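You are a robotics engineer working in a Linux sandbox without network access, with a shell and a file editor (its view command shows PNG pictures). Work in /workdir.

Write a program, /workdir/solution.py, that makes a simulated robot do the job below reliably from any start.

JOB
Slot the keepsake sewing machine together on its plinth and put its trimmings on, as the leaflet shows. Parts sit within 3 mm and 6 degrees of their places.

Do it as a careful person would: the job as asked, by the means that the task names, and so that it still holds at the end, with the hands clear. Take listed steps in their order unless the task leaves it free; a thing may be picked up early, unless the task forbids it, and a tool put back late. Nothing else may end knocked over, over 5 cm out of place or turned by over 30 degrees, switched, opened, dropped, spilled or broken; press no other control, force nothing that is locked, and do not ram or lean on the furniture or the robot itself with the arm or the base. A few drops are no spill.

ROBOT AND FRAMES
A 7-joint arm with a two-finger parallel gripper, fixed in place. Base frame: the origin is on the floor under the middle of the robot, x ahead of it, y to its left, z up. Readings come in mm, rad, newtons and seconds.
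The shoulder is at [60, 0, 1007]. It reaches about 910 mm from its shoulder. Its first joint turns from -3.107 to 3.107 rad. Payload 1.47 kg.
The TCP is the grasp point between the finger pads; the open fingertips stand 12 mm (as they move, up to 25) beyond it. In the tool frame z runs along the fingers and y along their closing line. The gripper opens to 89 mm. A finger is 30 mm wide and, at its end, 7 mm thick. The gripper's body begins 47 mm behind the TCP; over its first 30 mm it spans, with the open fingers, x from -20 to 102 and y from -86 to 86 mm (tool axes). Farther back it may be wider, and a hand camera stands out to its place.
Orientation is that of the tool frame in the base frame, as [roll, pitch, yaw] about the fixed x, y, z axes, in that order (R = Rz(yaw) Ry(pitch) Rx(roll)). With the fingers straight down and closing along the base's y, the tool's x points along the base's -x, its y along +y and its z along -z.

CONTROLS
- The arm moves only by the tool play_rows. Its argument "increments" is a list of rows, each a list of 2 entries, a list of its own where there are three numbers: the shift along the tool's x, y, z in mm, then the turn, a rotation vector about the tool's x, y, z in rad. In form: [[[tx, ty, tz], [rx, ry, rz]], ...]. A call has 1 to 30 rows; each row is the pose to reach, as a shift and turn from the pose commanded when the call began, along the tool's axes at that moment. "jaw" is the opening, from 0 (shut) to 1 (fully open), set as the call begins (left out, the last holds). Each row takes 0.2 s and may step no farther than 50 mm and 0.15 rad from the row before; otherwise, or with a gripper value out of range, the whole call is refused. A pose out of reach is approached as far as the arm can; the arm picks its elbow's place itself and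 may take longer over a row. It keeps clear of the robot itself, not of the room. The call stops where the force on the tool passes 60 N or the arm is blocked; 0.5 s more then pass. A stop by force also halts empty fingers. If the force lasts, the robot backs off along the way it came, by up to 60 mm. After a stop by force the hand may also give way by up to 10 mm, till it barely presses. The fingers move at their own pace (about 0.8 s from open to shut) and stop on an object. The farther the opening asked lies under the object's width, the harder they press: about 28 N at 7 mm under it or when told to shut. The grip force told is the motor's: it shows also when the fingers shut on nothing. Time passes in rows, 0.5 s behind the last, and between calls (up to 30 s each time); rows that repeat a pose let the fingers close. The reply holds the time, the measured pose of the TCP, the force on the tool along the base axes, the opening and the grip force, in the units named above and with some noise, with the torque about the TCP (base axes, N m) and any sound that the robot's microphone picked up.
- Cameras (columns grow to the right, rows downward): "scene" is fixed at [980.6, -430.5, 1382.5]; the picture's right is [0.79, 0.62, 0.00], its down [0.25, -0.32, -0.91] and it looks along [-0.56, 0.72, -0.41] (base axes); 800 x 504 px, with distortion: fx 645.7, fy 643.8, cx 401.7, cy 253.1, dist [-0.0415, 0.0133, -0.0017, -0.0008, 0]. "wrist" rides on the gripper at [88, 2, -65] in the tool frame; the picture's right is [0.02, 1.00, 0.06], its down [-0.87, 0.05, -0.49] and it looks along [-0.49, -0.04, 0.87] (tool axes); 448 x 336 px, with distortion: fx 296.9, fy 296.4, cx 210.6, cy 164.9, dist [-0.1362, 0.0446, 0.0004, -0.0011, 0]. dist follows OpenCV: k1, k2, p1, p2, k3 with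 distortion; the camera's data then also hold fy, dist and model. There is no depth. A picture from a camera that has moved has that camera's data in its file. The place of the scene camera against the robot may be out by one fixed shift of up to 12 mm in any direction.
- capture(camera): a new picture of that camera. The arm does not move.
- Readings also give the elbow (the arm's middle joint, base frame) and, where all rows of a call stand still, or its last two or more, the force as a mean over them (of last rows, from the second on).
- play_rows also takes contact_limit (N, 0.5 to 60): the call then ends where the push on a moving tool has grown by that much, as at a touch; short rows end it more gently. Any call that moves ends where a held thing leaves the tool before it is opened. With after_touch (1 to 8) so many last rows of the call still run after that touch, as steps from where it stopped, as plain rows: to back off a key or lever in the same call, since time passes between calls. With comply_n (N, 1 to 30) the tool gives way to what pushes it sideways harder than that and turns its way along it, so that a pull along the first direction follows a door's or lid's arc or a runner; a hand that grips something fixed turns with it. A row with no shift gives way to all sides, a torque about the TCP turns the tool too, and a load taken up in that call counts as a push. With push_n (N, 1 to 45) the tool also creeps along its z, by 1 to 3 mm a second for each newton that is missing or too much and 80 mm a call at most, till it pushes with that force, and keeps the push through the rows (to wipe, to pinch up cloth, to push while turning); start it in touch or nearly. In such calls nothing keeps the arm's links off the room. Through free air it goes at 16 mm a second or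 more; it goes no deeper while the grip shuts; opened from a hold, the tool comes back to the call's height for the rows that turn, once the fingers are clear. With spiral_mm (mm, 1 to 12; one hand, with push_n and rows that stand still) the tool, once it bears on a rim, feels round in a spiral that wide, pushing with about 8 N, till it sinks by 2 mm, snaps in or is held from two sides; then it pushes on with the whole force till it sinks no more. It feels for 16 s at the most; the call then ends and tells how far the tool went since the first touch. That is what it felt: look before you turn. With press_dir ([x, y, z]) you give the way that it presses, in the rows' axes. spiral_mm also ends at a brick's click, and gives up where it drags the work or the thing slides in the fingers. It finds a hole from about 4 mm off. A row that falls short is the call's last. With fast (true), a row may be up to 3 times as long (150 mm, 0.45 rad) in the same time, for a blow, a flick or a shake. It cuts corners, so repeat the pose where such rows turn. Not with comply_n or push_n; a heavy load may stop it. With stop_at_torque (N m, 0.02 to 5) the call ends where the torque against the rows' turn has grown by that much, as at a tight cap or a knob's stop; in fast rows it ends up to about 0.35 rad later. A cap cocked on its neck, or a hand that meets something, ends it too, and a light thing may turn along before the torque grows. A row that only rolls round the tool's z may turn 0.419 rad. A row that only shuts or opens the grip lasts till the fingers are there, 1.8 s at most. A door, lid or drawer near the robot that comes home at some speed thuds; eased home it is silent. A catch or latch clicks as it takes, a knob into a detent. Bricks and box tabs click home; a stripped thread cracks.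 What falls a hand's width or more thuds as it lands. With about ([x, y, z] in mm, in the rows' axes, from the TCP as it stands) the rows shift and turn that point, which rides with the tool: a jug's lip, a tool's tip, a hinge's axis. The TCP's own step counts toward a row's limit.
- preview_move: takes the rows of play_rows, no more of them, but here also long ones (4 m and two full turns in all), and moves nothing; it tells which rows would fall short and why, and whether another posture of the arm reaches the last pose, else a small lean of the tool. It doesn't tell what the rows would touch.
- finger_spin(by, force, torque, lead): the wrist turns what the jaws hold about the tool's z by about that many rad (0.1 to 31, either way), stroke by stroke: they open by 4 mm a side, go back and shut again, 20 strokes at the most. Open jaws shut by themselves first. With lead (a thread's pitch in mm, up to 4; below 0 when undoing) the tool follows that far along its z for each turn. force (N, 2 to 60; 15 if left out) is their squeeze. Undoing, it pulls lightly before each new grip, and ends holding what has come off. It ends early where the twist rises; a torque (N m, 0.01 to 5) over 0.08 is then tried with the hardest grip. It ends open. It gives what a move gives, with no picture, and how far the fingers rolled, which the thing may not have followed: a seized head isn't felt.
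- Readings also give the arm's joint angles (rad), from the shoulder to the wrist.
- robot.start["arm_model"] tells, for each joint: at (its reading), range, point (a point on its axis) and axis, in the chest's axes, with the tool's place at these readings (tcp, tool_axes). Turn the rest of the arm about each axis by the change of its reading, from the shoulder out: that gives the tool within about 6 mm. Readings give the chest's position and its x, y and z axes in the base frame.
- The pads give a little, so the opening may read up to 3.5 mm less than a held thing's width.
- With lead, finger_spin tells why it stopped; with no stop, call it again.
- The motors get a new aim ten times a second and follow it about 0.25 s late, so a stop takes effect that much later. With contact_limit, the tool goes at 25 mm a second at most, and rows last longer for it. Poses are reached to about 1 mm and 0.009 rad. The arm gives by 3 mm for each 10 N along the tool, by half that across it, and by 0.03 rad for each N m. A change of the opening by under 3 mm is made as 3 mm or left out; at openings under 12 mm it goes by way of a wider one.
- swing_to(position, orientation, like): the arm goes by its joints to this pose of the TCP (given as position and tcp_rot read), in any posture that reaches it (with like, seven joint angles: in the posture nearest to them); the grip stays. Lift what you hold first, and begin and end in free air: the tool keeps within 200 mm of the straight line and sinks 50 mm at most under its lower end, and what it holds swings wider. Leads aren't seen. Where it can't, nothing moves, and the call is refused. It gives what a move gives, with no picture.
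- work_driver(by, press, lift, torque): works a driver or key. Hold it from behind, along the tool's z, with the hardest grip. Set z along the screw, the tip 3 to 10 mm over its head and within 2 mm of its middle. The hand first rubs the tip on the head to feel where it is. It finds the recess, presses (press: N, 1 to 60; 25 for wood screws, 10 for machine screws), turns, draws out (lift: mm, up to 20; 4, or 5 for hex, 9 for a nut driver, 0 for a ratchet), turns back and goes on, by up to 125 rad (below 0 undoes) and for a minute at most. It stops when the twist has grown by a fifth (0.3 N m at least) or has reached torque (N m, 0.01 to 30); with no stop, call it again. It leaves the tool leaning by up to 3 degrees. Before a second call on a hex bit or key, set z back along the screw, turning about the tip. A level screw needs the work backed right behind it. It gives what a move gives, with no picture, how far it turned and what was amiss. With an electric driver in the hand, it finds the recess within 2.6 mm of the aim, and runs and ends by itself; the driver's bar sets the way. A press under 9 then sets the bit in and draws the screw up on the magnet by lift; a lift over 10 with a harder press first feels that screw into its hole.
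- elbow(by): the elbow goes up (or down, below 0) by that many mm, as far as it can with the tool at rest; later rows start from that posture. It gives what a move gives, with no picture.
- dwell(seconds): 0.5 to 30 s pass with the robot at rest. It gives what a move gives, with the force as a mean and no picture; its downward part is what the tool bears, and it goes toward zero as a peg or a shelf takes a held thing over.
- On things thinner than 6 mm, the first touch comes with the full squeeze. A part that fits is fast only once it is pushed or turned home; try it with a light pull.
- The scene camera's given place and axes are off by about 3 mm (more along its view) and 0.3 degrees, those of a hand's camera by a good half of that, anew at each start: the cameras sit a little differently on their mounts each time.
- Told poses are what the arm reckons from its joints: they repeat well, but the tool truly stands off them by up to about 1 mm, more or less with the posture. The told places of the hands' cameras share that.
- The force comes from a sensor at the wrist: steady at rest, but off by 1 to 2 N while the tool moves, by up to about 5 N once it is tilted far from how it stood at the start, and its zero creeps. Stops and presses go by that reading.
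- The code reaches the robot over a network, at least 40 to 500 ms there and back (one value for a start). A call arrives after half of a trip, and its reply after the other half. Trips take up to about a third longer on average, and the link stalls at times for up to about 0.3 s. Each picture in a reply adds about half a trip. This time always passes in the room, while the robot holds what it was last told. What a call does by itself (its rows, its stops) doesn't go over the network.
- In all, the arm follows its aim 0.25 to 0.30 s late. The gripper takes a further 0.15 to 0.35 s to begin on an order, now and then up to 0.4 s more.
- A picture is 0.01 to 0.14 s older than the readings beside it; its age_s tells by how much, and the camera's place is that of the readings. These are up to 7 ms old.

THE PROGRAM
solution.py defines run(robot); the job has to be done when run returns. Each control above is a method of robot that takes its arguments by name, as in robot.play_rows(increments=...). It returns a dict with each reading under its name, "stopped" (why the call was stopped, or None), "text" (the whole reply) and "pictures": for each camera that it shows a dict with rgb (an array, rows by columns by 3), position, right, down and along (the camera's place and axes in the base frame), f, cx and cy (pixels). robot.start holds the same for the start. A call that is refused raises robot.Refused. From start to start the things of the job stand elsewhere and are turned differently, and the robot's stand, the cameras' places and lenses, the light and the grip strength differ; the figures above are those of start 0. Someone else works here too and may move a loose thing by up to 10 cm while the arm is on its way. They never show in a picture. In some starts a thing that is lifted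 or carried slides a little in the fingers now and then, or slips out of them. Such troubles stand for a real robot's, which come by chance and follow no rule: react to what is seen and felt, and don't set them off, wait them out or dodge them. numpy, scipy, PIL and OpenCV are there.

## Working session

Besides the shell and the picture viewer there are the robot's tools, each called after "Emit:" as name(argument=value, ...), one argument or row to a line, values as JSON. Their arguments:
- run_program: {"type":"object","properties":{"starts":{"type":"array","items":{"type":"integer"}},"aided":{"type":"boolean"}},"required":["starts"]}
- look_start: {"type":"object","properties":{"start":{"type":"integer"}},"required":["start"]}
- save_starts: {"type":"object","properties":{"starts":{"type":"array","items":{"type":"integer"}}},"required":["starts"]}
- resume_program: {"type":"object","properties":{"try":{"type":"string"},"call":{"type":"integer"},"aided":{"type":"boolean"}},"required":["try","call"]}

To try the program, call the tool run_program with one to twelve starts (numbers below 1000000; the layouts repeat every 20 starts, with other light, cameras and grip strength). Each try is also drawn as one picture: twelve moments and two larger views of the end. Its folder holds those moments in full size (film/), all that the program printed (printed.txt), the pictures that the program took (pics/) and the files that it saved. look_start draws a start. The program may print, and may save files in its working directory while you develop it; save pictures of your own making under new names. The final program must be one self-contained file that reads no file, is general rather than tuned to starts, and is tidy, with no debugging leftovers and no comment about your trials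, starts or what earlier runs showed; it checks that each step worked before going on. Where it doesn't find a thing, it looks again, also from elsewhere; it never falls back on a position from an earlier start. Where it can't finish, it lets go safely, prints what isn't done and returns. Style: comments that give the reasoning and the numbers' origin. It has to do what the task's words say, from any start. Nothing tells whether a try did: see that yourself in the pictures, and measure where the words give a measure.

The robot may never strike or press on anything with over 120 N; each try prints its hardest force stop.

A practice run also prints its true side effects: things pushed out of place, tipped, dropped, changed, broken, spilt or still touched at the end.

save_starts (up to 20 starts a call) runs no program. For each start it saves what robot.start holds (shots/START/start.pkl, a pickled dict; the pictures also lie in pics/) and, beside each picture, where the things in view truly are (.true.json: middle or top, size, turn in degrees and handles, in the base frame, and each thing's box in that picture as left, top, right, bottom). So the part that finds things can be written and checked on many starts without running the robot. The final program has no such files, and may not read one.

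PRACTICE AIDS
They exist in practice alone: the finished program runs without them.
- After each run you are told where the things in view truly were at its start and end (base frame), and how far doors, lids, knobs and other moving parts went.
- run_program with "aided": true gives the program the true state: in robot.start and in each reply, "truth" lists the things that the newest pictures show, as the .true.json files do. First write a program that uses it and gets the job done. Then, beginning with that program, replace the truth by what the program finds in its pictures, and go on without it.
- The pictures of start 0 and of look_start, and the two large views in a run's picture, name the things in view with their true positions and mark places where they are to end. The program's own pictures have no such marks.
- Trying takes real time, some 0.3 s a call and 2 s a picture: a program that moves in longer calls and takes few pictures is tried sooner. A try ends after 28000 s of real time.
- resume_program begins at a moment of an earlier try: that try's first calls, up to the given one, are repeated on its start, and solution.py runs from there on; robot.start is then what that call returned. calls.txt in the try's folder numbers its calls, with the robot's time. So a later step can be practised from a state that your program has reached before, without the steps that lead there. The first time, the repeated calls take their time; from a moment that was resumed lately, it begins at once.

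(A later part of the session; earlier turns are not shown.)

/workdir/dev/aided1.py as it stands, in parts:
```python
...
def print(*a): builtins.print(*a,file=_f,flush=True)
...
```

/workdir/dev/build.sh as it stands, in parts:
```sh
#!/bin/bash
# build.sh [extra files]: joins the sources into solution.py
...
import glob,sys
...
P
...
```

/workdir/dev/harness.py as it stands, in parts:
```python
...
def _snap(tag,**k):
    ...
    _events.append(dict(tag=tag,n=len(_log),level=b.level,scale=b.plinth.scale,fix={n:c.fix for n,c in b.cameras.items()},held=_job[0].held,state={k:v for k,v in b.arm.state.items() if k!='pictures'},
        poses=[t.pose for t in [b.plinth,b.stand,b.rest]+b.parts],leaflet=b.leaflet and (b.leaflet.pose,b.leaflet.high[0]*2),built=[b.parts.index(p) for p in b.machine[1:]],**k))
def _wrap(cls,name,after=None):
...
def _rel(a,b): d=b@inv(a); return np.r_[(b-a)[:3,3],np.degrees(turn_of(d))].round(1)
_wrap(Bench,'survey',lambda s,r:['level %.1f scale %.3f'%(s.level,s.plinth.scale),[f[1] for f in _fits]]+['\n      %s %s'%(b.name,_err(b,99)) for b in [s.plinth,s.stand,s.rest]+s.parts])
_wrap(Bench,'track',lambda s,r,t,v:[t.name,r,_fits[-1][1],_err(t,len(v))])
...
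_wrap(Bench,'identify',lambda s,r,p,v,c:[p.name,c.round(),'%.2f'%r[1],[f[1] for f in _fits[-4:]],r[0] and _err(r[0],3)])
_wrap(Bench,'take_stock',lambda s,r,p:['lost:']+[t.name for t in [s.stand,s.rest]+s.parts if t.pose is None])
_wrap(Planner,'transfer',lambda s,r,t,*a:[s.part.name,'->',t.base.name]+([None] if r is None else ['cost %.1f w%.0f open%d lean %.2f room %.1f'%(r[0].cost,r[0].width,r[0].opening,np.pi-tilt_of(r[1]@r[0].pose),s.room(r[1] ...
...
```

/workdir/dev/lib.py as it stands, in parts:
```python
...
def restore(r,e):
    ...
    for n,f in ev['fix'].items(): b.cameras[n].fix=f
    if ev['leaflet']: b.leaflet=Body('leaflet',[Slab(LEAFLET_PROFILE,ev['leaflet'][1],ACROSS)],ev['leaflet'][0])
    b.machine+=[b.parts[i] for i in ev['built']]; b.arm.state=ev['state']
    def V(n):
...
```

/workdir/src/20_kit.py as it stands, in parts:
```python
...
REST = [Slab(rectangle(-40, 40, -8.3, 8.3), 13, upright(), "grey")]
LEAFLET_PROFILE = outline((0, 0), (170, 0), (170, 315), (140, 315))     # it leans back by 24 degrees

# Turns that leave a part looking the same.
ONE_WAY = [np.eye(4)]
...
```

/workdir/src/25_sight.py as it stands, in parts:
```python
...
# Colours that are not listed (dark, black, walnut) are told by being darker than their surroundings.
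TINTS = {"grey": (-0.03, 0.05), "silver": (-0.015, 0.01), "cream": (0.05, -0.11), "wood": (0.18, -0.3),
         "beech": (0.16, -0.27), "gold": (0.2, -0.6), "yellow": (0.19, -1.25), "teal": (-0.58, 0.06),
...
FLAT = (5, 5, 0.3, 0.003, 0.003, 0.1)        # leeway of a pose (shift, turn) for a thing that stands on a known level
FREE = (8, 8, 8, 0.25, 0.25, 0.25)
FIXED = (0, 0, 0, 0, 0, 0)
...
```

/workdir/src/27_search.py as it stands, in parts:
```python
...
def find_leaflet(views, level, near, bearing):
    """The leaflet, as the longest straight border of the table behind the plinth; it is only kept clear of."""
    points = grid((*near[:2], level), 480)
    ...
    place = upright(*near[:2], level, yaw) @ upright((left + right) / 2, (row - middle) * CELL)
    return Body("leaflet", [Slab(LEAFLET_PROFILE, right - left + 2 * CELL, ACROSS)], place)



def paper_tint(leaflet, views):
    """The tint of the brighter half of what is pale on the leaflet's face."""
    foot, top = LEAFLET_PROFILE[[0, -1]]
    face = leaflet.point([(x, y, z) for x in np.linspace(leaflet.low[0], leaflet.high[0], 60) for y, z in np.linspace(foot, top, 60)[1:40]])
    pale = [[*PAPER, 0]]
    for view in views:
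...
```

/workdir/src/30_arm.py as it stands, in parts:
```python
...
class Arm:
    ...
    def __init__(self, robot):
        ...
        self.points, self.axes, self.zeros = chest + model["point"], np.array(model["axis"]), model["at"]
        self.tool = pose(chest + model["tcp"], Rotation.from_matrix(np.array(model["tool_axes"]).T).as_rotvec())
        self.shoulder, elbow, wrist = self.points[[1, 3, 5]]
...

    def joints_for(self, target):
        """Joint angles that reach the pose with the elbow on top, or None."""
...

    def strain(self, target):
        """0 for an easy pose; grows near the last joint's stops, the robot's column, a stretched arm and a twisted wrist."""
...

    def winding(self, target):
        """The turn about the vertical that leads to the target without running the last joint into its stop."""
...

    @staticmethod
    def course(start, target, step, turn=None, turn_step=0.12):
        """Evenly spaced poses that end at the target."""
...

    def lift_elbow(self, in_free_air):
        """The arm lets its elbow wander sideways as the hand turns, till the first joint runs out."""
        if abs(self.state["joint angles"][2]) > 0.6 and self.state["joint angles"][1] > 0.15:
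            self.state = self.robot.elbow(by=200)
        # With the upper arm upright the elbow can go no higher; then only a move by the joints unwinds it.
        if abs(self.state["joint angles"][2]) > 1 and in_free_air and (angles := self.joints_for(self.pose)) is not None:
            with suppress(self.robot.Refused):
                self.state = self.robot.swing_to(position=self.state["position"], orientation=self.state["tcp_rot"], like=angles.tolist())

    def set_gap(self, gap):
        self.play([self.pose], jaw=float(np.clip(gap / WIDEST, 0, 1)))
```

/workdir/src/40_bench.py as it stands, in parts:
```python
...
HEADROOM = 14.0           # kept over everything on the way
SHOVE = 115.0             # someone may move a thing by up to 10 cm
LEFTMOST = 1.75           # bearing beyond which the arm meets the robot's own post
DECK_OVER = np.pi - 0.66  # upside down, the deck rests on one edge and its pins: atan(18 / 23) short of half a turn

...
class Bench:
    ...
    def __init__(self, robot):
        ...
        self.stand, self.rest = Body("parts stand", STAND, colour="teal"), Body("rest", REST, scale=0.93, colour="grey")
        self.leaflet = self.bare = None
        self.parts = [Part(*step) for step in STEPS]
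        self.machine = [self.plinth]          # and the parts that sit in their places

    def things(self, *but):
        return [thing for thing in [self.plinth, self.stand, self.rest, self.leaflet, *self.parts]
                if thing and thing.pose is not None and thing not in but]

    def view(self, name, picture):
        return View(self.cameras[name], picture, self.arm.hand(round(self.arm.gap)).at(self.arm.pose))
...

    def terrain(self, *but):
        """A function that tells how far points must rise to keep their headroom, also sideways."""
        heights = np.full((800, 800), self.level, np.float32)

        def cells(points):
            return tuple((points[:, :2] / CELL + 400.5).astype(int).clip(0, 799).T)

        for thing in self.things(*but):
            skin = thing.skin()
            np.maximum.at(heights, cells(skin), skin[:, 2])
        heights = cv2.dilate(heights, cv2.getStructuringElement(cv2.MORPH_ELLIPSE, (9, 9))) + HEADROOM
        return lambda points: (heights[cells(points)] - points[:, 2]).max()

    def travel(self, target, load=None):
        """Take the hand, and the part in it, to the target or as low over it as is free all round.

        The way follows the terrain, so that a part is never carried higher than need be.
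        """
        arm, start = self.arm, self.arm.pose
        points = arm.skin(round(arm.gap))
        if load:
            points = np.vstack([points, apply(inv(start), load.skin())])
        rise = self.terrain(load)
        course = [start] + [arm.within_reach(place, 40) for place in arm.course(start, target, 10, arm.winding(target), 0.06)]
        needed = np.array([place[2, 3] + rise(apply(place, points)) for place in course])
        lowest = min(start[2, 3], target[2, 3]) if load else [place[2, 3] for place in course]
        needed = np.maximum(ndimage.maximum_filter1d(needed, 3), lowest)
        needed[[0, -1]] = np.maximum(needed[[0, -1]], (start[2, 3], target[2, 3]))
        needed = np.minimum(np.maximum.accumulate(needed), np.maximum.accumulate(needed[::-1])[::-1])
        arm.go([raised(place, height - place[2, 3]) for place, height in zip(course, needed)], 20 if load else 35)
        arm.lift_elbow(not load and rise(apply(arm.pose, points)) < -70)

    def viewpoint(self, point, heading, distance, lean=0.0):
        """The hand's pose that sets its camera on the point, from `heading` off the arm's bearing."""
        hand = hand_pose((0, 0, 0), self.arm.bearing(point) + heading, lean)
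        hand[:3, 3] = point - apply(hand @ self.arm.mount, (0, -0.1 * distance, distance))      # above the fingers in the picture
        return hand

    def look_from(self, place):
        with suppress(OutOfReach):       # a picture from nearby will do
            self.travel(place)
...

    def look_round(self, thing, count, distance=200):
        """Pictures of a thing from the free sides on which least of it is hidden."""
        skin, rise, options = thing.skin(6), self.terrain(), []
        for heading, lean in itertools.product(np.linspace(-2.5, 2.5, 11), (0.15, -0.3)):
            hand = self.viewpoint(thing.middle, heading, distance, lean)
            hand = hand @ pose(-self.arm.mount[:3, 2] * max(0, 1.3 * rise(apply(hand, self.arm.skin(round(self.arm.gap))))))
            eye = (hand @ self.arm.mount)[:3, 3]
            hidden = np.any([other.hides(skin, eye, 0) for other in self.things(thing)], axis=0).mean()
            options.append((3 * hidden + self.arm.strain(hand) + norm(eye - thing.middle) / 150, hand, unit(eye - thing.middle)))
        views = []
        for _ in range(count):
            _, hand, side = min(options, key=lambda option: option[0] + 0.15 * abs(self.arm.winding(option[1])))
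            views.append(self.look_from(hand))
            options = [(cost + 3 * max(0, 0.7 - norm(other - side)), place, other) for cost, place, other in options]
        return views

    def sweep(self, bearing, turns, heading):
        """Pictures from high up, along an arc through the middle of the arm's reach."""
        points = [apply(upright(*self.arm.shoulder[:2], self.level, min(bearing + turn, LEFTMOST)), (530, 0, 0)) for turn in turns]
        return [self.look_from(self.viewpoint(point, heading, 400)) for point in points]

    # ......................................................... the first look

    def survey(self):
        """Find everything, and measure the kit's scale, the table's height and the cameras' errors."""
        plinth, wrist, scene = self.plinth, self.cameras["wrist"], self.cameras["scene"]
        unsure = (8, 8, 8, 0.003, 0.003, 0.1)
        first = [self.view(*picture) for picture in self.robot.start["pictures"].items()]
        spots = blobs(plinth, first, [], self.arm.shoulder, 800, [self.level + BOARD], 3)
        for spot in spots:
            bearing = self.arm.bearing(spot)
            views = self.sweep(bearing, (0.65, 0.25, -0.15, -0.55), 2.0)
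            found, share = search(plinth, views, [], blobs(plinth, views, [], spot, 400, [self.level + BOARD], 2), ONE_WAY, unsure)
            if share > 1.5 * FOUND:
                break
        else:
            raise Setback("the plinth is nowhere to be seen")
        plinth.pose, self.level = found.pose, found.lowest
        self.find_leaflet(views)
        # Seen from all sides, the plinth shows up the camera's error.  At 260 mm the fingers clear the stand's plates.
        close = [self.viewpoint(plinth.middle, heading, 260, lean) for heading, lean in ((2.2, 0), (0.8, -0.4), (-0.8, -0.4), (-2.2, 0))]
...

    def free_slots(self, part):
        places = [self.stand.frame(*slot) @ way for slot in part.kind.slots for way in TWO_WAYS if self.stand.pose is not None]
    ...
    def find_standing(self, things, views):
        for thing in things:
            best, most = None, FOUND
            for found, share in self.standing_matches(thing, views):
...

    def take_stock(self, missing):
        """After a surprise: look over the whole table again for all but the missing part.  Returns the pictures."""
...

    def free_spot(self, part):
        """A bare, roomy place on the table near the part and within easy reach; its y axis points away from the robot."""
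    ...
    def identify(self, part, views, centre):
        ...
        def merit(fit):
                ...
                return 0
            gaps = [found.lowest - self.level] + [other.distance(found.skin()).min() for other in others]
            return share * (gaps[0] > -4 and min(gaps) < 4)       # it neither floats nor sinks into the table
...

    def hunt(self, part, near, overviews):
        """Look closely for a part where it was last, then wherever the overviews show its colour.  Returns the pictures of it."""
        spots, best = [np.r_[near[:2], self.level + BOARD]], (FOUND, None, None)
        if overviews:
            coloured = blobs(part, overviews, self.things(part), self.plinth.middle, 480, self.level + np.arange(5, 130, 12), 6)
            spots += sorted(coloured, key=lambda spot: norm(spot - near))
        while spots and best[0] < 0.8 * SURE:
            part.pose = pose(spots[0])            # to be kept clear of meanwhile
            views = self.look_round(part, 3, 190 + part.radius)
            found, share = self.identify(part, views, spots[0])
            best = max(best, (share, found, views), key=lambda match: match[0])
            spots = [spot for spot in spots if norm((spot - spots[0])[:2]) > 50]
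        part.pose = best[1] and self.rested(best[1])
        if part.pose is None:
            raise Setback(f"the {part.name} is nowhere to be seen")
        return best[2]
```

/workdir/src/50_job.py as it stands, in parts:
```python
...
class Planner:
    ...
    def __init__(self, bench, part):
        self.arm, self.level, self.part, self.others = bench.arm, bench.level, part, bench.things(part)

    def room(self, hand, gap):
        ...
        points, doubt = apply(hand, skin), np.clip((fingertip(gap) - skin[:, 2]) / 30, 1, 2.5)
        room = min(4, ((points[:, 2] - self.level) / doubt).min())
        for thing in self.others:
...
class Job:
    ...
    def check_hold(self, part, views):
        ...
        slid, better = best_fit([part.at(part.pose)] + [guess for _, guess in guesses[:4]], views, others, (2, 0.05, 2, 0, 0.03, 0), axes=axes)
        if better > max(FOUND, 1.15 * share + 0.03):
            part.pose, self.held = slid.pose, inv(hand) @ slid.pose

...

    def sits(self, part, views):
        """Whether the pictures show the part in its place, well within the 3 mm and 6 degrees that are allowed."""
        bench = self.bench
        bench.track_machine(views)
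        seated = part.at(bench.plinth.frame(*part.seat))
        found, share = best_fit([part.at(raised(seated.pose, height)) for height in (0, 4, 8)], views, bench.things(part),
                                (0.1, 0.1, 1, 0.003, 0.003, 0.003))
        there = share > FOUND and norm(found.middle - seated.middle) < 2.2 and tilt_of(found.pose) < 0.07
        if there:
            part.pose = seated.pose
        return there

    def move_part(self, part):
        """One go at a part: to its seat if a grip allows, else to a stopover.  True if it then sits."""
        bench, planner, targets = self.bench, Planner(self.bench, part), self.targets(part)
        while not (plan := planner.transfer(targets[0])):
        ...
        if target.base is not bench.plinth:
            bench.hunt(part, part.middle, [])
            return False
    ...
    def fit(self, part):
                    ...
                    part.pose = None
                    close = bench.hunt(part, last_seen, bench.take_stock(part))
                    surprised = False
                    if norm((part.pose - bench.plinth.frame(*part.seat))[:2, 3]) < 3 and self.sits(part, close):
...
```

View /workdir/pics/m.png

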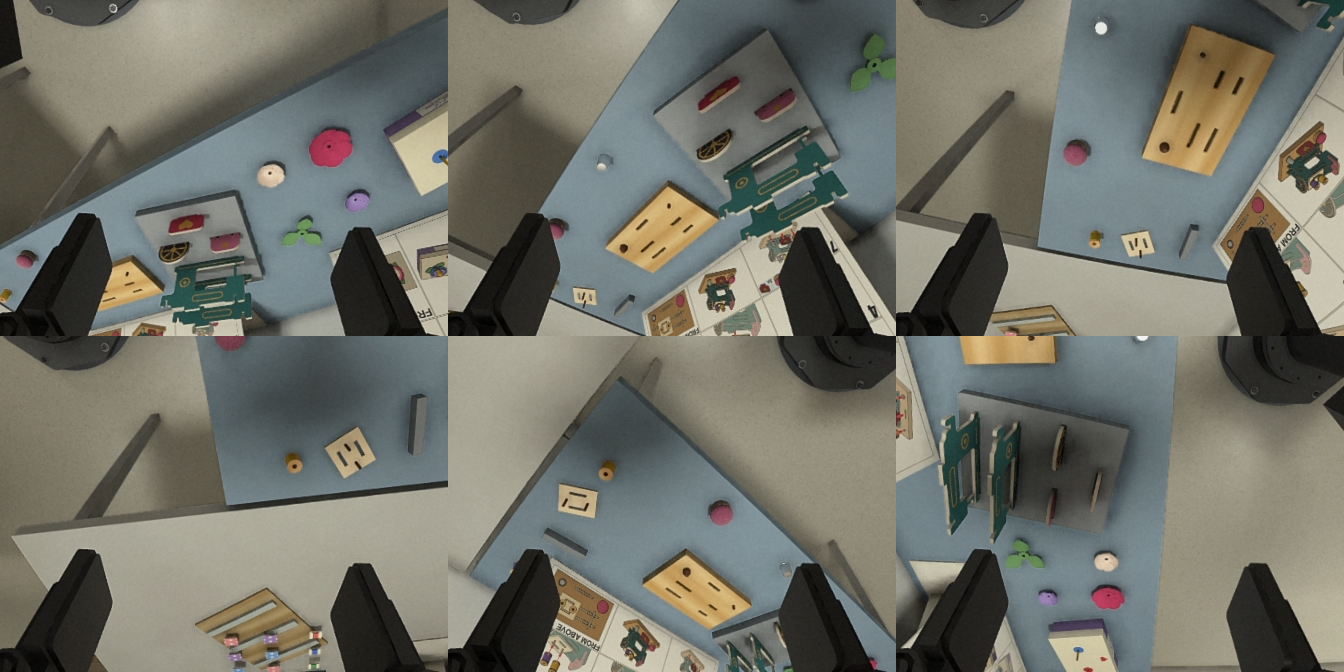

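```bash
cd /workdir; python - <<'P'
p='src/20_kit.py'; s=open(p).read()
old=s[s.index("LEAFLET_PROFILE ="):s.index("# Turns that leave")]
new='''# The leaflet's sheet leans back by 24 degrees on a prop, which all but touches the wall.
SHEET = Slab(rectangle(-210, 210, 0, 313), 2, pose((0, 1, 0.5), (np.radians(66), 0, 0)), "paper")
LEAFLET = [SHEET, Slab(outline((4, 0), (146, 0), (146, 283), (130, 283)), 416, ACROSS)]

'''
s=s.replace(old,new); open(p,'w').write(s)
p='src/25_sight.py'; s=open(p).read()
s=s.replace('TINTS = {"grey": (-0.03, 0.05),','TINTS = {"paper": (0, 0), "grey": (-0.03, 0.05),'); open(p,'w').write(s)
p='src/27_search.py'; s=open(p).read()
s=s.replace('''    return Body("leaflet", [Slab(LEAFLET_PROFILE, right - left + 2 * CELL, ACROSS)], place)
''','''    # Its shadows blur those ends, so the sheet's own edges have the last word.
    guesses = [Body("leaflet", LEAFLET, place @ upright(shift), scale) for shift in np.arange(-36, 37, 12) for scale in (0.94, 1, 1.06)]
    return best_fit(guesses, views, [], FLAT, growth=0.04, reach=10)[0]
''')
s=s.replace('''behind the plinth; it is only kept clear of."""''','''behind the plinth."""''')
s=s.replace('''    foot, top = LEAFLET_PROFILE[[0, -1]]
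    face = leaflet.point([(x, y, z) for x in np.linspace(leaflet.low[0], leaflet.high[0], 60) for y, z in np.linspace(foot, top, 60)[1:40]])
''','''    face = leaflet.point(apply(SHEET.place, SHEET.skin(8)))
''')
open(p,'w').write(s)
P
cd dev; cat > lf2.py <<'P'
from lib import *
ims=[]
for r in sys.argv[1:]:
    log=load('/workdir/runs/'+r)[:11]; b=Bench(FakeRobot(log[0][1])); views=[]
    for _,rep in log[1:]:
        b.arm.state=rep; v=b.view('wrist',rep['pictures']['wrist']); v.rgb=rep['pictures']['wrist']['rgb']; views.append(v)
    t,T=[[t for _,rep in log for t in rep['truth'] if k in t['name']][0] for k in ('plinth','leaflet')]
    for vs in (views[:4],views):
        t0=time.time(); L=find_leaflet(vs,t['foot_top_z'][0],np.array(t['centre']),b.arm.bearing(t['centre'])); b.cameras['wrist'].paper=paper_tint(L,vs)
        c=apply(inv(L.pose),T['centre']); print(r,'left %.1f right %.1f y %.1f yaw %.1f sup %.2f %.0fs'%(-210*L.scale-c[0]+T['size'][0]/2,210*L.scale-c[0]-T['size'][0]/2,T['size'][1]/2-c[1],np.degrees(yaw_of(L.pose))-T['yaw'],support([L],vs,[]),time.time()-t0),np.array(b.cameras['wrist'].paper),end=' | ')
    print(); ims+=[draw(views[k],[L],[],1) for k in (2,8)]
show(ims[:6])
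P
python lf2.py 014_start46 014_start52 014_start58 013_start4 013_start13 > /tmp/a.txt & python lf2.py 014_start48 014_start49 014_start56 013_start3 013_start14 012_start30; wait; cat /tmp/a.txt
```

```text
014_start48 left 63.2 right 9.4 y 2.0 yaw 0.2 sup 0.66 1s [ 0.15 -0.14] | 014_start48 left 6.8 right 7.5 y 2.8 yaw -0.5 sup 0.55 3s [ 0.15 -0.14] | 
014_start49 left -2.9 right 4.7 y -1.9 yaw -0.3 sup 0.54 2s [ 0.17 -0.06] | 014_start49 left -4.1 right 3.2 y 0.1 yaw -0.9 sup 0.42 4s [ 0.17 -0.06] | 
014_start56 left 0.4 right 1.6 y -4.7 yaw -0.3 sup 0.63 1s [ 0.12 -0.15] | 014_start56 left 0.6 right 5.5 y -3.8 yaw -0.0 sup 0.69 3s [ 0.13 -0.15] | 
013_start3 left 2.1 right 7.3 y 1.1 yaw -0.5 sup 0.81 1s [ 0.1  -0.17] | 013_start3 left 2.0 right 5.6 y 2.6 yaw -0.6 sup 0.75 3s [ 0.1  -0.17] | 
013_start14 left 1.8 right 4.9 y -1.8 yaw -0.6 sup 0.64 1s [ 0.13 -0.17] | 013_start14 left 2.2 right 5.4 y 3.3 yaw -1.6 sup 0.41 3s [ 0.13 -0.17] | 
012_start30 left 2.1 right 2.1 y 1.1 yaw -0.1 sup 0.67 1s [ 0.13 -0.11] | 012_start30 left 2.7 right 2.4 y 3.0 yaw -0.7 sup 0.55 3s [ 0.13 -0.11] | 
014_start46 left 10.7 right -0.2 y 2.9 yaw 0.3 sup 0.66 1s [ 0.15 -0.14] | 014_start46 left -7.4 right -0.3 y 2.6 yaw 0.1 sup 0.67 3s [ 0.15 -0.14] | 
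014_start52 left 2.1 right 5.8 y 2.0 yaw 0.2 sup 0.66 2s [ 0.08 -0.18] | 014_start52 left 1.9 right 5.2 y 1.6 yaw 0.3 sup 0.64 4s [ 0.08 -0.18] | 
014_start58 left 0.7 right 1.6 y 1.4 yaw -0.5 sup 0.64 1s [ 0.14 -0.14] | 014_start58 left -0.8 right 0.3 y 1.2 yaw -0.3 sup 0.72 3s [ 0.15 -0.14] | 
013_start4 left 4.1 right 3.4 y -1.2 yaw -0.4 sup 0.74 2s [ 0.16 -0.15] | 013_start4 left 4.1 right 3.5 y -0.5 yaw -0.5 sup 0.60 4s [ 0.16 -0.15] | 
013_start13 left -3.6 right 5.4 y 2.8 yaw 0.3 sup 0.62 1s [ 0.15 -0.19] | 013_start13 left -3.9 right 0.5 y 3.0 yaw 0.2 sup 0.48 3s [ 0.15 -0.19] | 
```

View /workdir/pics/m.png

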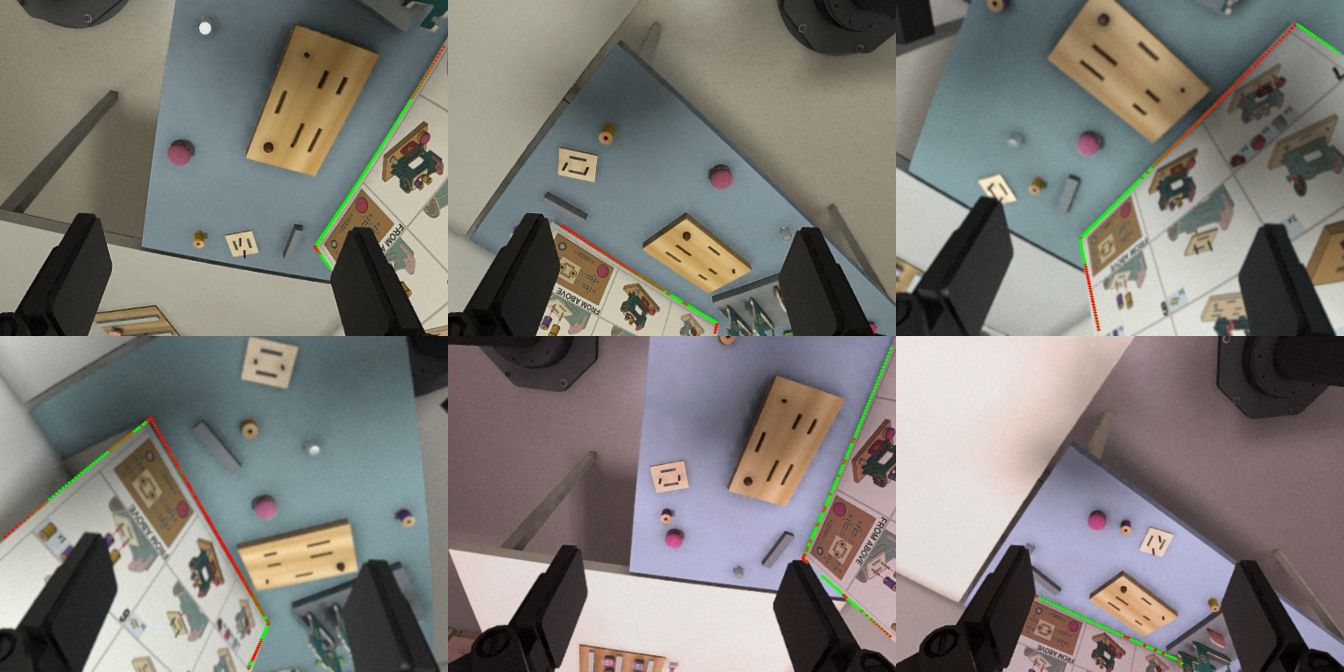

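```bash
cd /workdir/dev; cat > lf3.py <<'P'
from lib import *
ims=[]
for r,ns in (('014_start48',[*range(1,11),66,67,68,69,70,74,82,134]),('014_start49',[*range(1,11),*range(12,29)]),('014_start52',range(1,11)),('014_start46',range(1,11))):
    log=load('/workdir/runs/'+r); ev=pickle.load(open('/workdir/runs/'+r+'/events.pkl','rb'))[1]; b=Bench(FakeRobot(log[0][1])); b.cameras['wrist'].fix=ev['fix']['wrist']; views=[]
    for n in ns:
        rep=log[n][1]; b.arm.state=rep; v=b.view('wrist',rep['pictures']['wrist']); v.rgb=rep['pictures']['wrist']['rgb']; views.append(v)
    T=[t for _,rep in log for t in rep['truth'] if 'leaflet' in t['name']][0]; s=T['size'][0]/420
    P=upright(*T['centre'][:2],ev['level'],np.radians(T['yaw']))@upright(0,-T['size'][1]/2); b.cameras['wrist'].paper=paper_tint(Body('l',LEAFLET,P,s),views)
    L,sh=best_fit([Body('l',LEAFLET[:1],P@pose((0,0,z),(a,0,0)),s) for a in (-.06,0,.06) for z in (0,4)],views,[],(3,3,4,.05,.001,.02),growth=.01,axes=P[:3,:3],reach=8)
    print(r,rel(P,L.pose),'%.3f %.2f'%(L.scale/s,sh))
    if len(views)>10: ims+=[draw(views[k],[L],[],1) for k in (8,-2,-3)]
show(ims)
P
python lf3.py
```

```text
014_start48 [ 2.04 -0.36  4.31  4.21 -0.08  0.27] 0.998 0.84
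014_start49 [-0.43 -0.65  4.7   3.87  0.04 -0.19] 1.003 0.84
014_start52 [ 1.21 -0.29  4.25  3.91  0.06  0.4 ] 1.000 0.85
014_start46 [0.87 0.04 4.35 3.91 0.04 0.34] 1.000 0.86
```

View /workdir/pics/m.png

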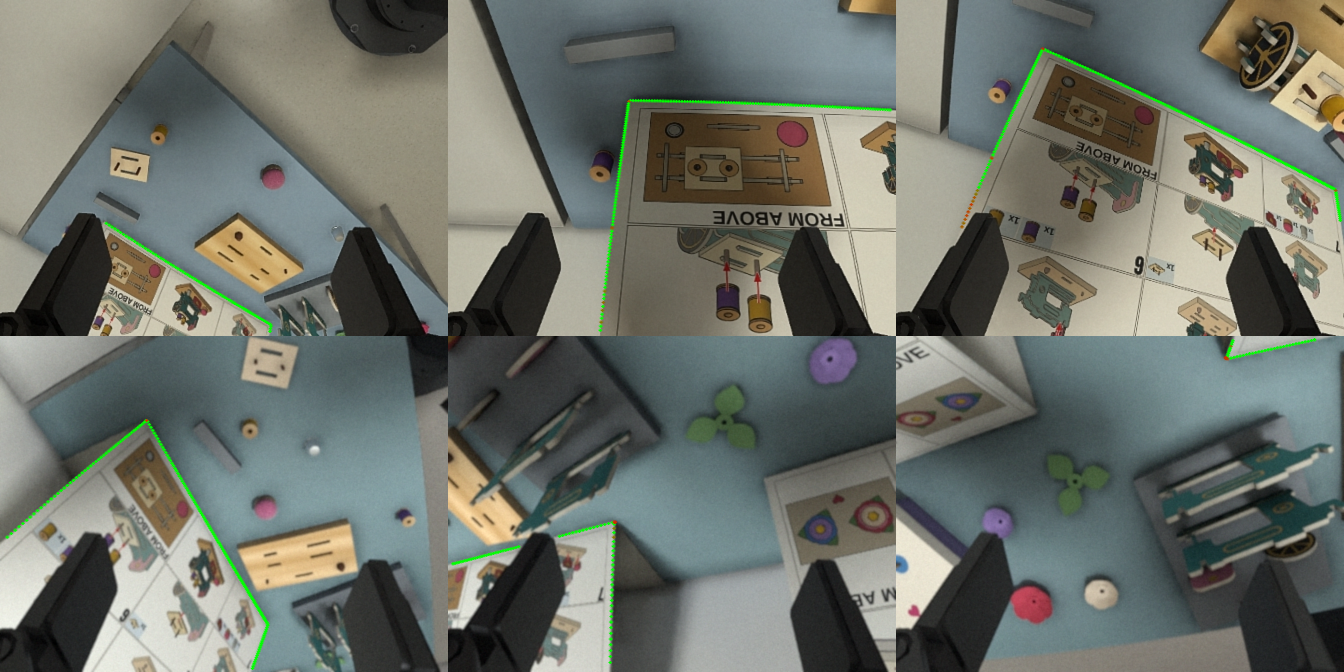

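```bash
cd /workdir; python - <<'P'
def edit(p,*pairs):
    s=open(p).read()
    for pr in pairs:
        if len(pr)==3: old=s[s.index(pr[0]):s.index(pr[1])]; new=pr[2]
        else: old,new=pr
        assert s.count(old)==1,(p,old[:60],s.count(old)); s=s.replace(old,new)
    open(p,'w').write(s)
open('dev/ed.py','w').write('''def edit(p,*pairs):
    p='/workdir/'+p; s=open(p).read()
    for pr in pairs:
        if len(pr)==3: i=s.index(pr[0]); old=s[i:s.index(pr[1],i) if pr[1] else None]; new=pr[2]
        else: old,new=pr
        assert s.count(old)==1,(p,old[:60],s.count(old)); s=s.replace(old,new)
    open(p,'w').write(s)
''')
edit('src/20_kit.py',("# The leaflet's sheet","# Turns that leave",'''# The leaflet's sheet leans back by 20 degrees on a prop, which all but touches the wall.
SHEET = Slab(rectangle(-210, 210, 0, 300), 2, pose((0, 0.7, 4.8), (np.radians(70), 0, 0)), "paper")
LEAFLET = [SHEET, Slab(outline((2, 0), (146, 0), (146, 283), (105, 283)), 416, ACROSS)]

'''))
edit('src/30_arm.py',
('''        self.tool = pose(chest''','''        self.ranges = np.array(model["range"])
        self.tool = pose(chest'''),
("    def joints_for(","    def strain(",'''    def nearer(self, angles, target, elbow_free):
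        """One damped Newton step of the joints towards a pose; also tells the error before it, 300 mm to the rad."""
        moved, lines = np.eye(4), []
        for point, axis, change in zip(self.points, self.axes, angles - self.zeros):
            lines.append((apply(moved, point), moved[:3, :3] @ axis))
            moved = moved @ about(point, axis * change)
        reached = moved @ self.tool
        error = np.r_[target[:3, 3] - reached[:3, 3], 300 * turn_of(target @ inv(reached))]
        jacobian = np.array([np.r_[np.cross(axis, reached[:3, 3] - point), 300 * axis] for point, axis in lines]).T
        jacobian[:, 2] *= elbow_free
        step = np.linalg.solve(jacobian.T @ jacobian + 100 * np.eye(7), jacobian.T @ error)
        return angles + step * 0.4 / max(0.4, np.abs(step).max()), norm(error)

    def joints_for(self, target):
        """Joint angles that reach the pose with the elbow on top, or None."""
        bearing = self.bearing(target[:3, 3])
        angles = np.array([bearing, 0.3, 0, 1.8, 0, 1.0, wrap(bearing - yaw_of(target))])
        for _ in range(30 if self.slack(target) > 4 else 0):
            angles, error = self.nearer(angles, target, False)
            if error < 1:
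                return np.r_[angles[:6], wrap(angles[6])]
        return None

    def overrun(self, course):
        """How far a joint would come into the last 0.05 rad of its range; the robot too moves them as little as it can."""
        angles, worst = np.array(self.state["joint angles"]), 0
        low, high = np.minimum(self.ranges[:, 0] + 0.05, angles - 0.02), np.maximum(self.ranges[:, 1] - 0.05, angles + 0.02)
        for place in course:
            angles, _ = self.nearer(angles, place, True)
            worst = max(worst, *(low - angles), *(angles - high))
        return worst

'''),
("    def winding(","    @staticmethod\n    def course",""),
("    def lift_elbow(","    def set_gap(",'''    def lift_elbow(self, in_free_air):
        """The arm lets its elbow wander sideways as the hand turns, till the first or the last joint runs out."""
        _, upper_arm, swing, *_, roll = self.state["joint angles"]
        if abs(swing) > (0.15 if abs(roll) > 2.85 else 0.6) and upper_arm > 0.15:
            self.state = self.robot.elbow(by=200)
        # With the upper arm upright the elbow can go no higher; then only a move by the joints unwinds it.
        if abs(self.state["joint angles"][2]) > 1 and in_free_air and (angles := self.joints_for(self.pose)) is not None:
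            with suppress(self.robot.Refused):
                self.state = self.robot.swing_to(position=self.state["position"], orientation=self.state["tcp_rot"], like=angles.tolist())

'''))
P
cd dev; python -c "
from lib import *
log=load('/workdir/runs/014_start48'); print(log[0][1]['arm_model']['range'])"
```

```text
[[-3.05433, 3.05433], [-2.02458, 2.05949], [-3.05433, 3.05433], [-0.05236, 3.15905], [-3.05433, 3.05433], [-1.65806, 3.10669], [-3.05433, 3.05433]]
```

```bash
cd /workdir/dev; python - <<'P'
from ed import edit
edit('src/40_bench.py',
('SHOVE = 115.0','''LITTER = 20.0             # height of small things that may stand unnoticed on the table
SHOVE = 115.0'''),
("        self.leaflet = self.bare = None\n","        self.leaflets, self.bare = [], None   # this kit's leaflet and its neighbour; the map of the bare table\n"),
("    def things(","    def view(",'''    def things(self, *but):
        return [thing for thing in [self.plinth, self.stand, self.rest, *self.leaflets, *self.parts]
                if thing.pose is not None and thing not in but]

'''),
("    def terrain(","    def viewpoint(",'''    def terrain(self, *but):
        """A function that tells how far points must rise to keep their headroom, also sideways."""
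        heights = np.full((800, 800), self.level + LITTER, np.float32)

        def cells(points):
            return tuple((points[:, :2] / CELL + 400.5).astype(int).clip(0, 799).T)

        for thing in self.things(*but):
            skin = thing.skin()
            np.maximum.at(heights, cells(skin), skin[:, 2])
        heights = cv2.dilate(heights, cv2.getStructuringElement(cv2.MORPH_ELLIPSE, (9, 9))) + HEADROOM
        return lambda points: (heights[cells(points)] - points[:, 2]).max()

    def wall_room(self, points):
        """How far the points keep in front of the leaflet's back, some 8 mm behind which the wall begins."""
        return min((leaflet.scale * leaflet.high[1] - apply(inv(leaflet.pose), points)[:, 1].max()
                    for leaflet in self.leaflets[:1]), default=np.inf)

    def allowed(self, hand, points):
        """The nearest pose that is within reach and keeps the points (tool frame) off the wall."""
        lack = HEADROOM - self.wall_room(apply(hand, points))
        return self.arm.within_reach(pose(-lack * self.leaflets[0].pose[:3, 1]) @ hand if lack > 0 else hand, 40)

    def way(self, target, turn, points, rise, low):
        """Poses that lead over the terrain to the target, with that turn about the vertical."""
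        start = self.arm.pose
        course = [start] + [self.allowed(place, points) for place in self.arm.course(start, target, 10, turn, 0.06)]
        needed = np.array([place[2, 3] + rise(apply(place, points)) for place in course])
        lowest = min(start[2, 3], target[2, 3]) if low else [place[2, 3] for place in course]
        needed = np.maximum(ndimage.maximum_filter1d(needed, 3), lowest)
        needed[[0, -1]] = np.maximum(needed[[0, -1]], (start[2, 3], target[2, 3]))
        needed = np.minimum(np.maximum.accumulate(needed), np.maximum.accumulate(needed[::-1])[::-1])
        return [raised(place, height - place[2, 3]) for place, height in zip(course, needed)]

    def travel(self, target, load=None):
        """Take the hand, and the part in it, to the target or as low over it as is free all round.

        A part is never carried higher than need be.  The hand turns the long way round where the joints call for it.
        """
        arm, rise = self.arm, self.terrain(load)
        points = arm.skin(round(arm.gap))
        if load:
            points = np.vstack([points, apply(inv(arm.pose), load.skin())])
        for last_try in (False, True):
            turn = wrap(yaw_of(target) - yaw_of(arm.pose))
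            way = self.way(target, turn, points, rise, bool(load))
            if arm.overrun(way):
                others = [self.way(target, turn + extra, points, rise, bool(load)) for extra in (-2 * np.pi, 2 * np.pi)]
                way = min([way, *others], key=arm.overrun)
            try:
                arm.go(way, 20 if load else 35)
                break
            except OutOfReach:
                if last_try:
                    raise
                arm.lift_elbow(False)
        arm.lift_elbow(not load and rise(apply(arm.pose, points)) < -70)

'''),
("    def look_round(","    def free_slots(",'''    def look_round(self, thing, count, distance=200):
        """Pictures of a thing from the free sides on which least of it is hidden."""
        arm, skin, rise, options = self.arm, thing.skin(max(6, round(thing.radius / 8))), self.terrain(), []
        points = arm.skin(round(arm.gap))
        for heading, lean in itertools.product(np.linspace(-2.5, 2.5, 11), (0.45, 0.1, -0.25, -0.6)):
            hand = self.viewpoint(thing.middle, heading, distance, lean)
            aim = unit((hand @ arm.mount)[:3, 3] - thing.middle)
            hand = self.allowed(pose(aim * max(0, rise(apply(hand, points)))) @ hand, points)
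            hand = raised(hand, max(0, rise(apply(hand, points))))
            if (angles := arm.joints_for(hand)) is not None:
                eye = (hand @ arm.mount)[:3, 3]
                side = unit(eye - thing.middle)
                hidden = np.any([other.hides(skin, eye, 0) for other in [arm.hand(round(arm.gap)).at(hand), *self.things(thing)]], axis=0)
                # A thing leaves the picture 0.4 rad off the aim; flat views show the table poorly.
                cost = 3 * hidden.mean() + norm(eye - thing.middle) / 150 + 10 * max(0, norm(side - aim) - 0.2) + 2 * max(0, 0.75 - side[2])
                options.append((cost + arm.strain(hand), hand, side, angles[6]))
        views = []
        for _ in range(count):
            _, hand, side, _ = min(options, key=lambda option: option[0] + 0.12 * abs(option[3] - arm.state["joint angles"][6]))
            views.append(self.look_from(hand))
            options = [(cost + 4 * max(0, 0.7 - norm(other - side)), place, other, roll) for cost, place, other, roll in options]
        return views

    def overviews(self, *places):
        """Pictures from high up of places on the table, given as (x, y) from the middle of the leaflet's foot."""
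        patches = [Body("patch", STAND, self.leaflets[0].frame(x, y, BOARD / 2), 0.6) for x, y in places]
        return [self.look_round(patch, 1, 360)[0] for patch in patches]

    # ......................................................... the first look

    def survey(self):
        """Find everything, and measure the kit's scale, the table's height and the cameras' errors."""
        plinth, wrist, scene = self.plinth, self.cameras["wrist"], self.cameras["scene"]
        views = self.find_plinth()
        # Seen from all sides, the plinth shows up the camera's error.  At 260 mm the fingers clear the stand's plates.
        close = [self.viewpoint(plinth.middle, heading, 260, lean) for heading, lean in ((2.2, 0), (0.8, -0.4), (-0.8, -0.4), (-2.2, 0))]
        views += [self.look_from(raised(hand, max(0, self.level + 150 - hand[2, 3]))) for hand in close]
        views += self.overviews(*TABLE_PLACES[1:])
        for reach in (10, 4):
            refine([plinth], views, [], UNSURE, 0.03, {wrist: (2, 2, 3, 0.004, 0.004, 0.004)}, reach)
        plinth.pose = upright(*plinth.pose[:3, 3], yaw_of(plinth.pose))
        self.level = plinth.lowest
        self.find_leaflets(views)
        self.map_table(views)
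        for thing in [self.stand, *self.parts]:
            thing.scale = plinth.scale
        self.find_stand(views)
        self.find_standing([*self.parts, self.rest], views)

        overview = self.look("scene")
        shifts = np.array(list(itertools.product(np.arange(-20, 21, 2), np.arange(-20, 21, 2), [0]))) @ overview.pose[:3, :3].T
        scene.fix = pose((plinth.middle - best_shift(plinth, [overview], shifts, 4)[1].middle) @ overview.pose[:3, :3])
        refine(self.things(*self.leaflets, self.rest), [overview], [], FIXED, 0, {scene: (5, 5, 10, 0.006, 0.006, 0.006)})

    def find_plinth(self):
        """Sweep the camera over each place where the first pictures show wood, till plinth and leaflet are seen."""
        arm, plinth, top = self.arm, self.plinth, [TABLE_HEIGHT + BOARD]
        first = [self.view(*picture) for picture in self.robot.start["pictures"].items()]
        for spot, heading in itertools.product(blobs(plinth, first, [], arm.shoulder, 800, top, 3), (2.0, -2.0)):
            bearings = np.minimum(arm.bearing(spot) + np.array([0.65, 0.25, -0.15, -0.55]), LEFTMOST)
            arc_points = [apply(upright(*arm.shoulder[:2], TABLE_HEIGHT, bearing), (530, 0, 0)) for bearing in bearings]      # at mid reach
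            views = [self.look_from(self.viewpoint(point, heading, 400)) for point in arc_points]
            found, share = search(plinth, views, [], blobs(plinth, views, [], spot, 400, top, 2), ONE_WAY, UNSURE)
            if share > 1.5 * FOUND:
                plinth.pose, self.level = found.pose, found.lowest
                self.find_leaflets(views)
                if self.leaflets:
                    return views
        raise Setback("the plinth and its leaflet are nowhere to be seen")

    def find_leaflets(self, views):
        """The leaflet marks out the table and the wall, and serves as a white card."""
        if leaflet := find_leaflet(views, self.level, self.plinth.middle, self.arm.bearing(self.plinth.middle)):
            # Another kit's leaflet stands in line with it, after a gap of a third of its width.
            self.leaflets = [leaflet, Body("leaflet", LEAFLET, leaflet.frame(-590, -15, 0), 1.1)]
            paper = paper_tint(leaflet, views)
            for camera in self.cameras.values():
                camera.paper = paper

    def find_stand(self, views):
        """The teal sides give the grey stand away, and tell its back."""
        stand, others = self.stand, self.things()
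        spots = blobs(stand, views, others, self.plinth.middle, 500, [self.level + 60], 2)
        found, share = search(stand, views, others, spots, ONE_WAY, FLAT, self.level, 85)
        if share > FOUND:
            teal = min(apply(inv(found.pose), spots), key=norm)
            stand.pose = self.rested(found) @ TWO_WAYS[int(teal[1] < 0)]

    def map_table(self, views):
        points = grid((*self.plinth.middle[:2], self.level), 480)
        self.bare = points, overhead(views, "table", points)[0].max(axis=0) > 0.7

    def table_share(self, spots):
        """How much of the 75 mm square round each spot is table, bare or not."""
        points, bare = self.bare
        column, row = np.rint((spots - points[0, 0])[:, :2] / CELL).astype(int).clip(0, len(bare) - 1).T
        return ndimage.uniform_filter(ndimage.binary_fill_holes(bare).astype(float), 25)[row, column]

'''),
("        for thing in things:\n            best, most","        for thing in sorted(things, key=lambda thing: thing.colour == \"silver\"):       # the rest's end would pass for the thimble\n            best, most"),
("    def take_stock(","    def free_spot(",'''    def take_stock(self):
        """After a surprise: look over the whole table again.  Returns the pictures."""
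        stand = self.stand
        self.arm.set_gap(WIDEST)
        views = self.overviews(*TABLE_PLACES) + self.look_round(self.plinth, 2, 330)
        self.map_table(views)
        if not self.track_machine(views):
            self.find_machine(views)
        if stand.pose is None:
            self.find_stand(views)
        elif not self.track(stand, views):
            found, share = search(stand, views, self.things(stand, *self.parts), [stand.middle], ONE_WAY, FLAT, self.level, SHOVE)
            if share > FOUND:
                stand.pose = self.rested(found) @ TWO_WAYS[int(found.pose[:3, 0] @ stand.pose[:3, 0] < 0)]
        loose = [thing for thing in [*self.parts, self.rest] if thing not in self.machine]
        for thing in loose:
            if thing.pose is not None and not self.track(thing, views):
                thing.pose = None
        self.find_standing([thing for thing in loose if thing.pose is None], views)
        return views

'''),
("DECK_OVER = ","""TABLE_PLACES = [(-280, 20), (-250, -160), (200, -170), (260, 40)]      # with the plinth, they cover this kit's end of the table
DECK_OVER = """),
("[other.distance(found.skin()).min() for other in others]","[other.distance(found.skin()).min() for other in others if other not in self.leaflets]"),
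("    def hunt(",None,'''    def hunt(self, part, near, overviews):
        """Look closely for a part at the places given, then wherever the overviews show its colour.  Returns the pictures of it."""
        spots, best = [np.r_[spot[:2], self.level + BOARD] for spot in near], (FOUND, None, None)
        if overviews:
            coloured = blobs(part, overviews, self.things(part), self.plinth.middle, 480, self.level + np.arange(5, 130, 12), 40)
            rise = self.terrain(*self.leaflets)
            coloured = [spot for spot in coloured[self.table_share(coloured) > 0.1] if rise(spot[None]) > -part.radius][:6]
            spots += sorted(coloured, key=lambda spot: norm(spot - spots[-1]))
        while spots and best[0] < 0.8 * SURE:
            part.pose = pose(spots[0])            # to be kept clear of meanwhile
            views = self.look_round(part, 3, 190 + part.radius)
            found, share = self.identify(part, views, spots[0])
            best = max(best, (share, found, views), key=lambda match: match[0])
            spots = [spot for spot in spots if norm((spot - spots[0])[:2]) > 50]
        part.pose = best[1] and self.rested(best[1])
        if part.pose is None:
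            raise Setback(f"the {part.name} is nowhere to be seen")
        return best[2]
'''))
edit('src/25_sight.py',("FREE = (8","UNSURE = (8, 8, 8, 0.003, 0.003, 0.1)       # the same on a level yet to be found\nFREE = (8"))
edit('src/50_job.py',
("        self.arm, self.level, self.part, self.others = bench.arm, bench.level, part, bench.things(part)","        self.bench, self.arm, self.part, self.others = bench, bench.arm, part, bench.things(part)"),
("        room = min(4, ((points[:, 2] - self.level) / doubt).min())","        room = min(4, ((points[:, 2] - self.bench.level) / doubt).min(), self.bench.wall_room(points) / 2.5)"),
("        if better > max(FOUND, 1.15 * share + 0.03):\n","        # Half hidden by the fingers, a part may seem up to 1.5 mm off.\n        if better > max(FOUND, 1.15 * share + 0.03) and norm(slid.skin(6) - part.skin(6), axis=1).max() > 1.8:\n"),
("    def sits(","    def move_part(",'''    def sits(self, part, views):
        """Whether the pictures show the part in its place, well within the 3 mm and 6 degrees that are allowed."""
        bench = self.bench
        bench.track_machine(views)
        seated = part.at(bench.plinth.frame(*part.seat))
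        # A plate rocks in its slot by 2 degrees; one picture alone cannot tell that from a rise.
        rock = 0.03 if len(views) > 1 else 0.003
        guesses = [part.at(raised(seated.pose, height) @ pose(turn=(angle, 0, 0))) for height in (0, 4, 8) for angle in (0, -rock, rock)]
        found, share = best_fit(guesses, views, bench.things(part), (30 * rock, 30 * rock, 1, rock, rock, 0.003))
        there = share > FOUND and norm(found.middle - seated.middle) < 2.2 and tilt_of(found.pose) < 0.07
        if there:
            part.pose = seated.pose
        return there

'''),
("bench.hunt(part, part.middle, [])","bench.hunt(part, [part.middle], [])"),
("""                    close = bench.hunt(part, last_seen, bench.take_stock(part))
""","""                    overviews = bench.take_stock()
                    close = bench.hunt(part, [last_seen] if part.pose is None else [part.middle, last_seen], overviews)
"""))
edit('dev/harness.py',("leaflet=b.leaflet and (b.leaflet.pose,b.leaflet.high[0]*2)","leaflets=[(l.pose,l.scale) for l in b.leaflets],paper=b.cameras['wrist'].paper,rest=b.rest.scale,bare=b.bare and (b.bare[0][0,0],np.packbits(b.bare[1])) if tag in ('transfer','hunt') else None"),
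("lambda s,r,p:['lost:']","lambda s,r:['lost:']"),("s.plinth.scale),[f[1] for f in _fits]]","s.plinth.scale),[f[1] for f in _fits if f[1]>.2],_err(s.leaflets[0],99)]"))
edit('dev/lib.py',("    if ev['leaflet']:","    b.machine+=",'''    b.leaflets=[Body('leaflet',LEAFLET,*l) for l in ev.get('leaflets',[])]; b.rest.scale=ev.get('rest',.93)
    for c in b.cameras.values(): c.paper=ev.get('paper',PAPER)
    if ev.get('bare'): g=grid((0,0,0),480); b.bare=g-g[0,0]+ev['bare'][0],np.unpackbits(ev['bare'][1]).reshape(320,320)>0
    if 'leaflet' in ev and (T:=[t for _,r in log for t in r.get('truth',[]) if 'leaflet' in t['name']]):
        T=T[0]; b.leaflets=[Body('leaflet',LEAFLET,upright(*T['centre'][:2],ev['level'],np.radians(T['yaw']))@upright(0,-T['size'][1]/2),T['size'][0]/420)]
'''))
P
cat > sp9.py <<'P'
from lib import *
job,b,V,ev,log=restore('014_start48',98)
p=b.parts[6]; b.map_table([V(n) for n in range(1,11)]); P=Planner(b,p); t=time.time(); g,src=P.transfer(job.targets(p)[0]); h=src@g.pose
print(g.cost,lean_of(h),P.room(h,g.opening),P.rate(src,g,12,-9),b.arm.joints_for(h),b.arm.slack(h),time.time()-t)
def go(way,step):
    q=np.array(b.arm.state['joint angles']); o=b.arm.overrun(way)
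    for w in way+way[-1:]: q,e=b.arm.nearer(q,w,True)
    b.arm.state={**b.arm.state,'joint angles':q,'position':way[-1][:3,3],'tcp_rot':Rotation.from_matrix(way[-1][:3,:3]).as_euler('xyz')}; print('  go',len(way),'over %.2f'%o,q,apply(inv(b.leaflets[0].pose),(way[-1]@b.arm.mount)[:3,3]).round(),'%.1fs'%(time.time()-t))
b.arm.go=go; b.arm.lift_elbow=lambda *a:None; b.look=lambda:None; t=time.time()
b.overviews(*TABLE_PLACES); b.look_round(p,3); b.travel(h@BACK_OFF)
P
python sp9.py
```

```text
2.7991148575128637 1.0995630739635205 4 1.5017702641312667 [ 0.13  1.46  0.    0.6   1.33  0.92 -1.85] 6.672567547104222 3.0106048583984375
  go 52 over 0.00 [ 0.6   1.23  1.64  0.86 -1.45  1.8  -2.  ] [-337. -191.  300.] 0.4s
  go 34 over 0.00 [ 0.6   1.19  1.61  0.86 -1.3   1.94 -0.02] [-377.  -87.  300.] 0.8s
  go 54 over 0.00 [-0.25  1.21  1.63  0.86 -1.28  1.94  0.4 ] [252. -43. 300.] 1.2s
  go 14 over 0.00 [-0.52  1.3   1.67  1.36 -1.66  1.22  0.61] [249.   8. 363.] 1.6s
  go 15 over 0.00 [-0.43  1.6   1.65  1.11 -1.54  1.04 -0.17] [243.  42. 229.] 1.9s
  go 69 over 0.00 [-0.25  1.57  1.64  0.82 -1.44  1.21  2.72] [288. -95. 126.] 2.0s
  go 13 over 0.00 [-0.22  1.32  1.6   0.82 -1.37  1.67  2.81] [ 264. -154.  247.] 2.1s
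  go 77 over 0.00 [-0.44  1.9   1.81  0.96 -1.08  0.82 -1.07] [272.  -0. 194.] 2.6s
```

```bash
cd /workdir/dev; python - <<'P'
from ed import edit
edit('src/40_bench.py',("""        self.find_standing([*self.parts, self.rest], views)

""","""        self.find_standing([*self.parts, self.rest], views)
        # The sides are alike.  The nearer one goes first, since the hand may have to lean over its slot for the other.
        sides = [part for part in self.things() if part.solids is SIDE]
        for side, place in zip(sides, sorted((side.pose for side in sides), key=lambda place: self.arm.radius(place[:3, 3]))):
            side.pose = place

"""))
P
cd ..; dev/build.sh dev/harness.py
```

```text
1753 /workdir/solution.py
```

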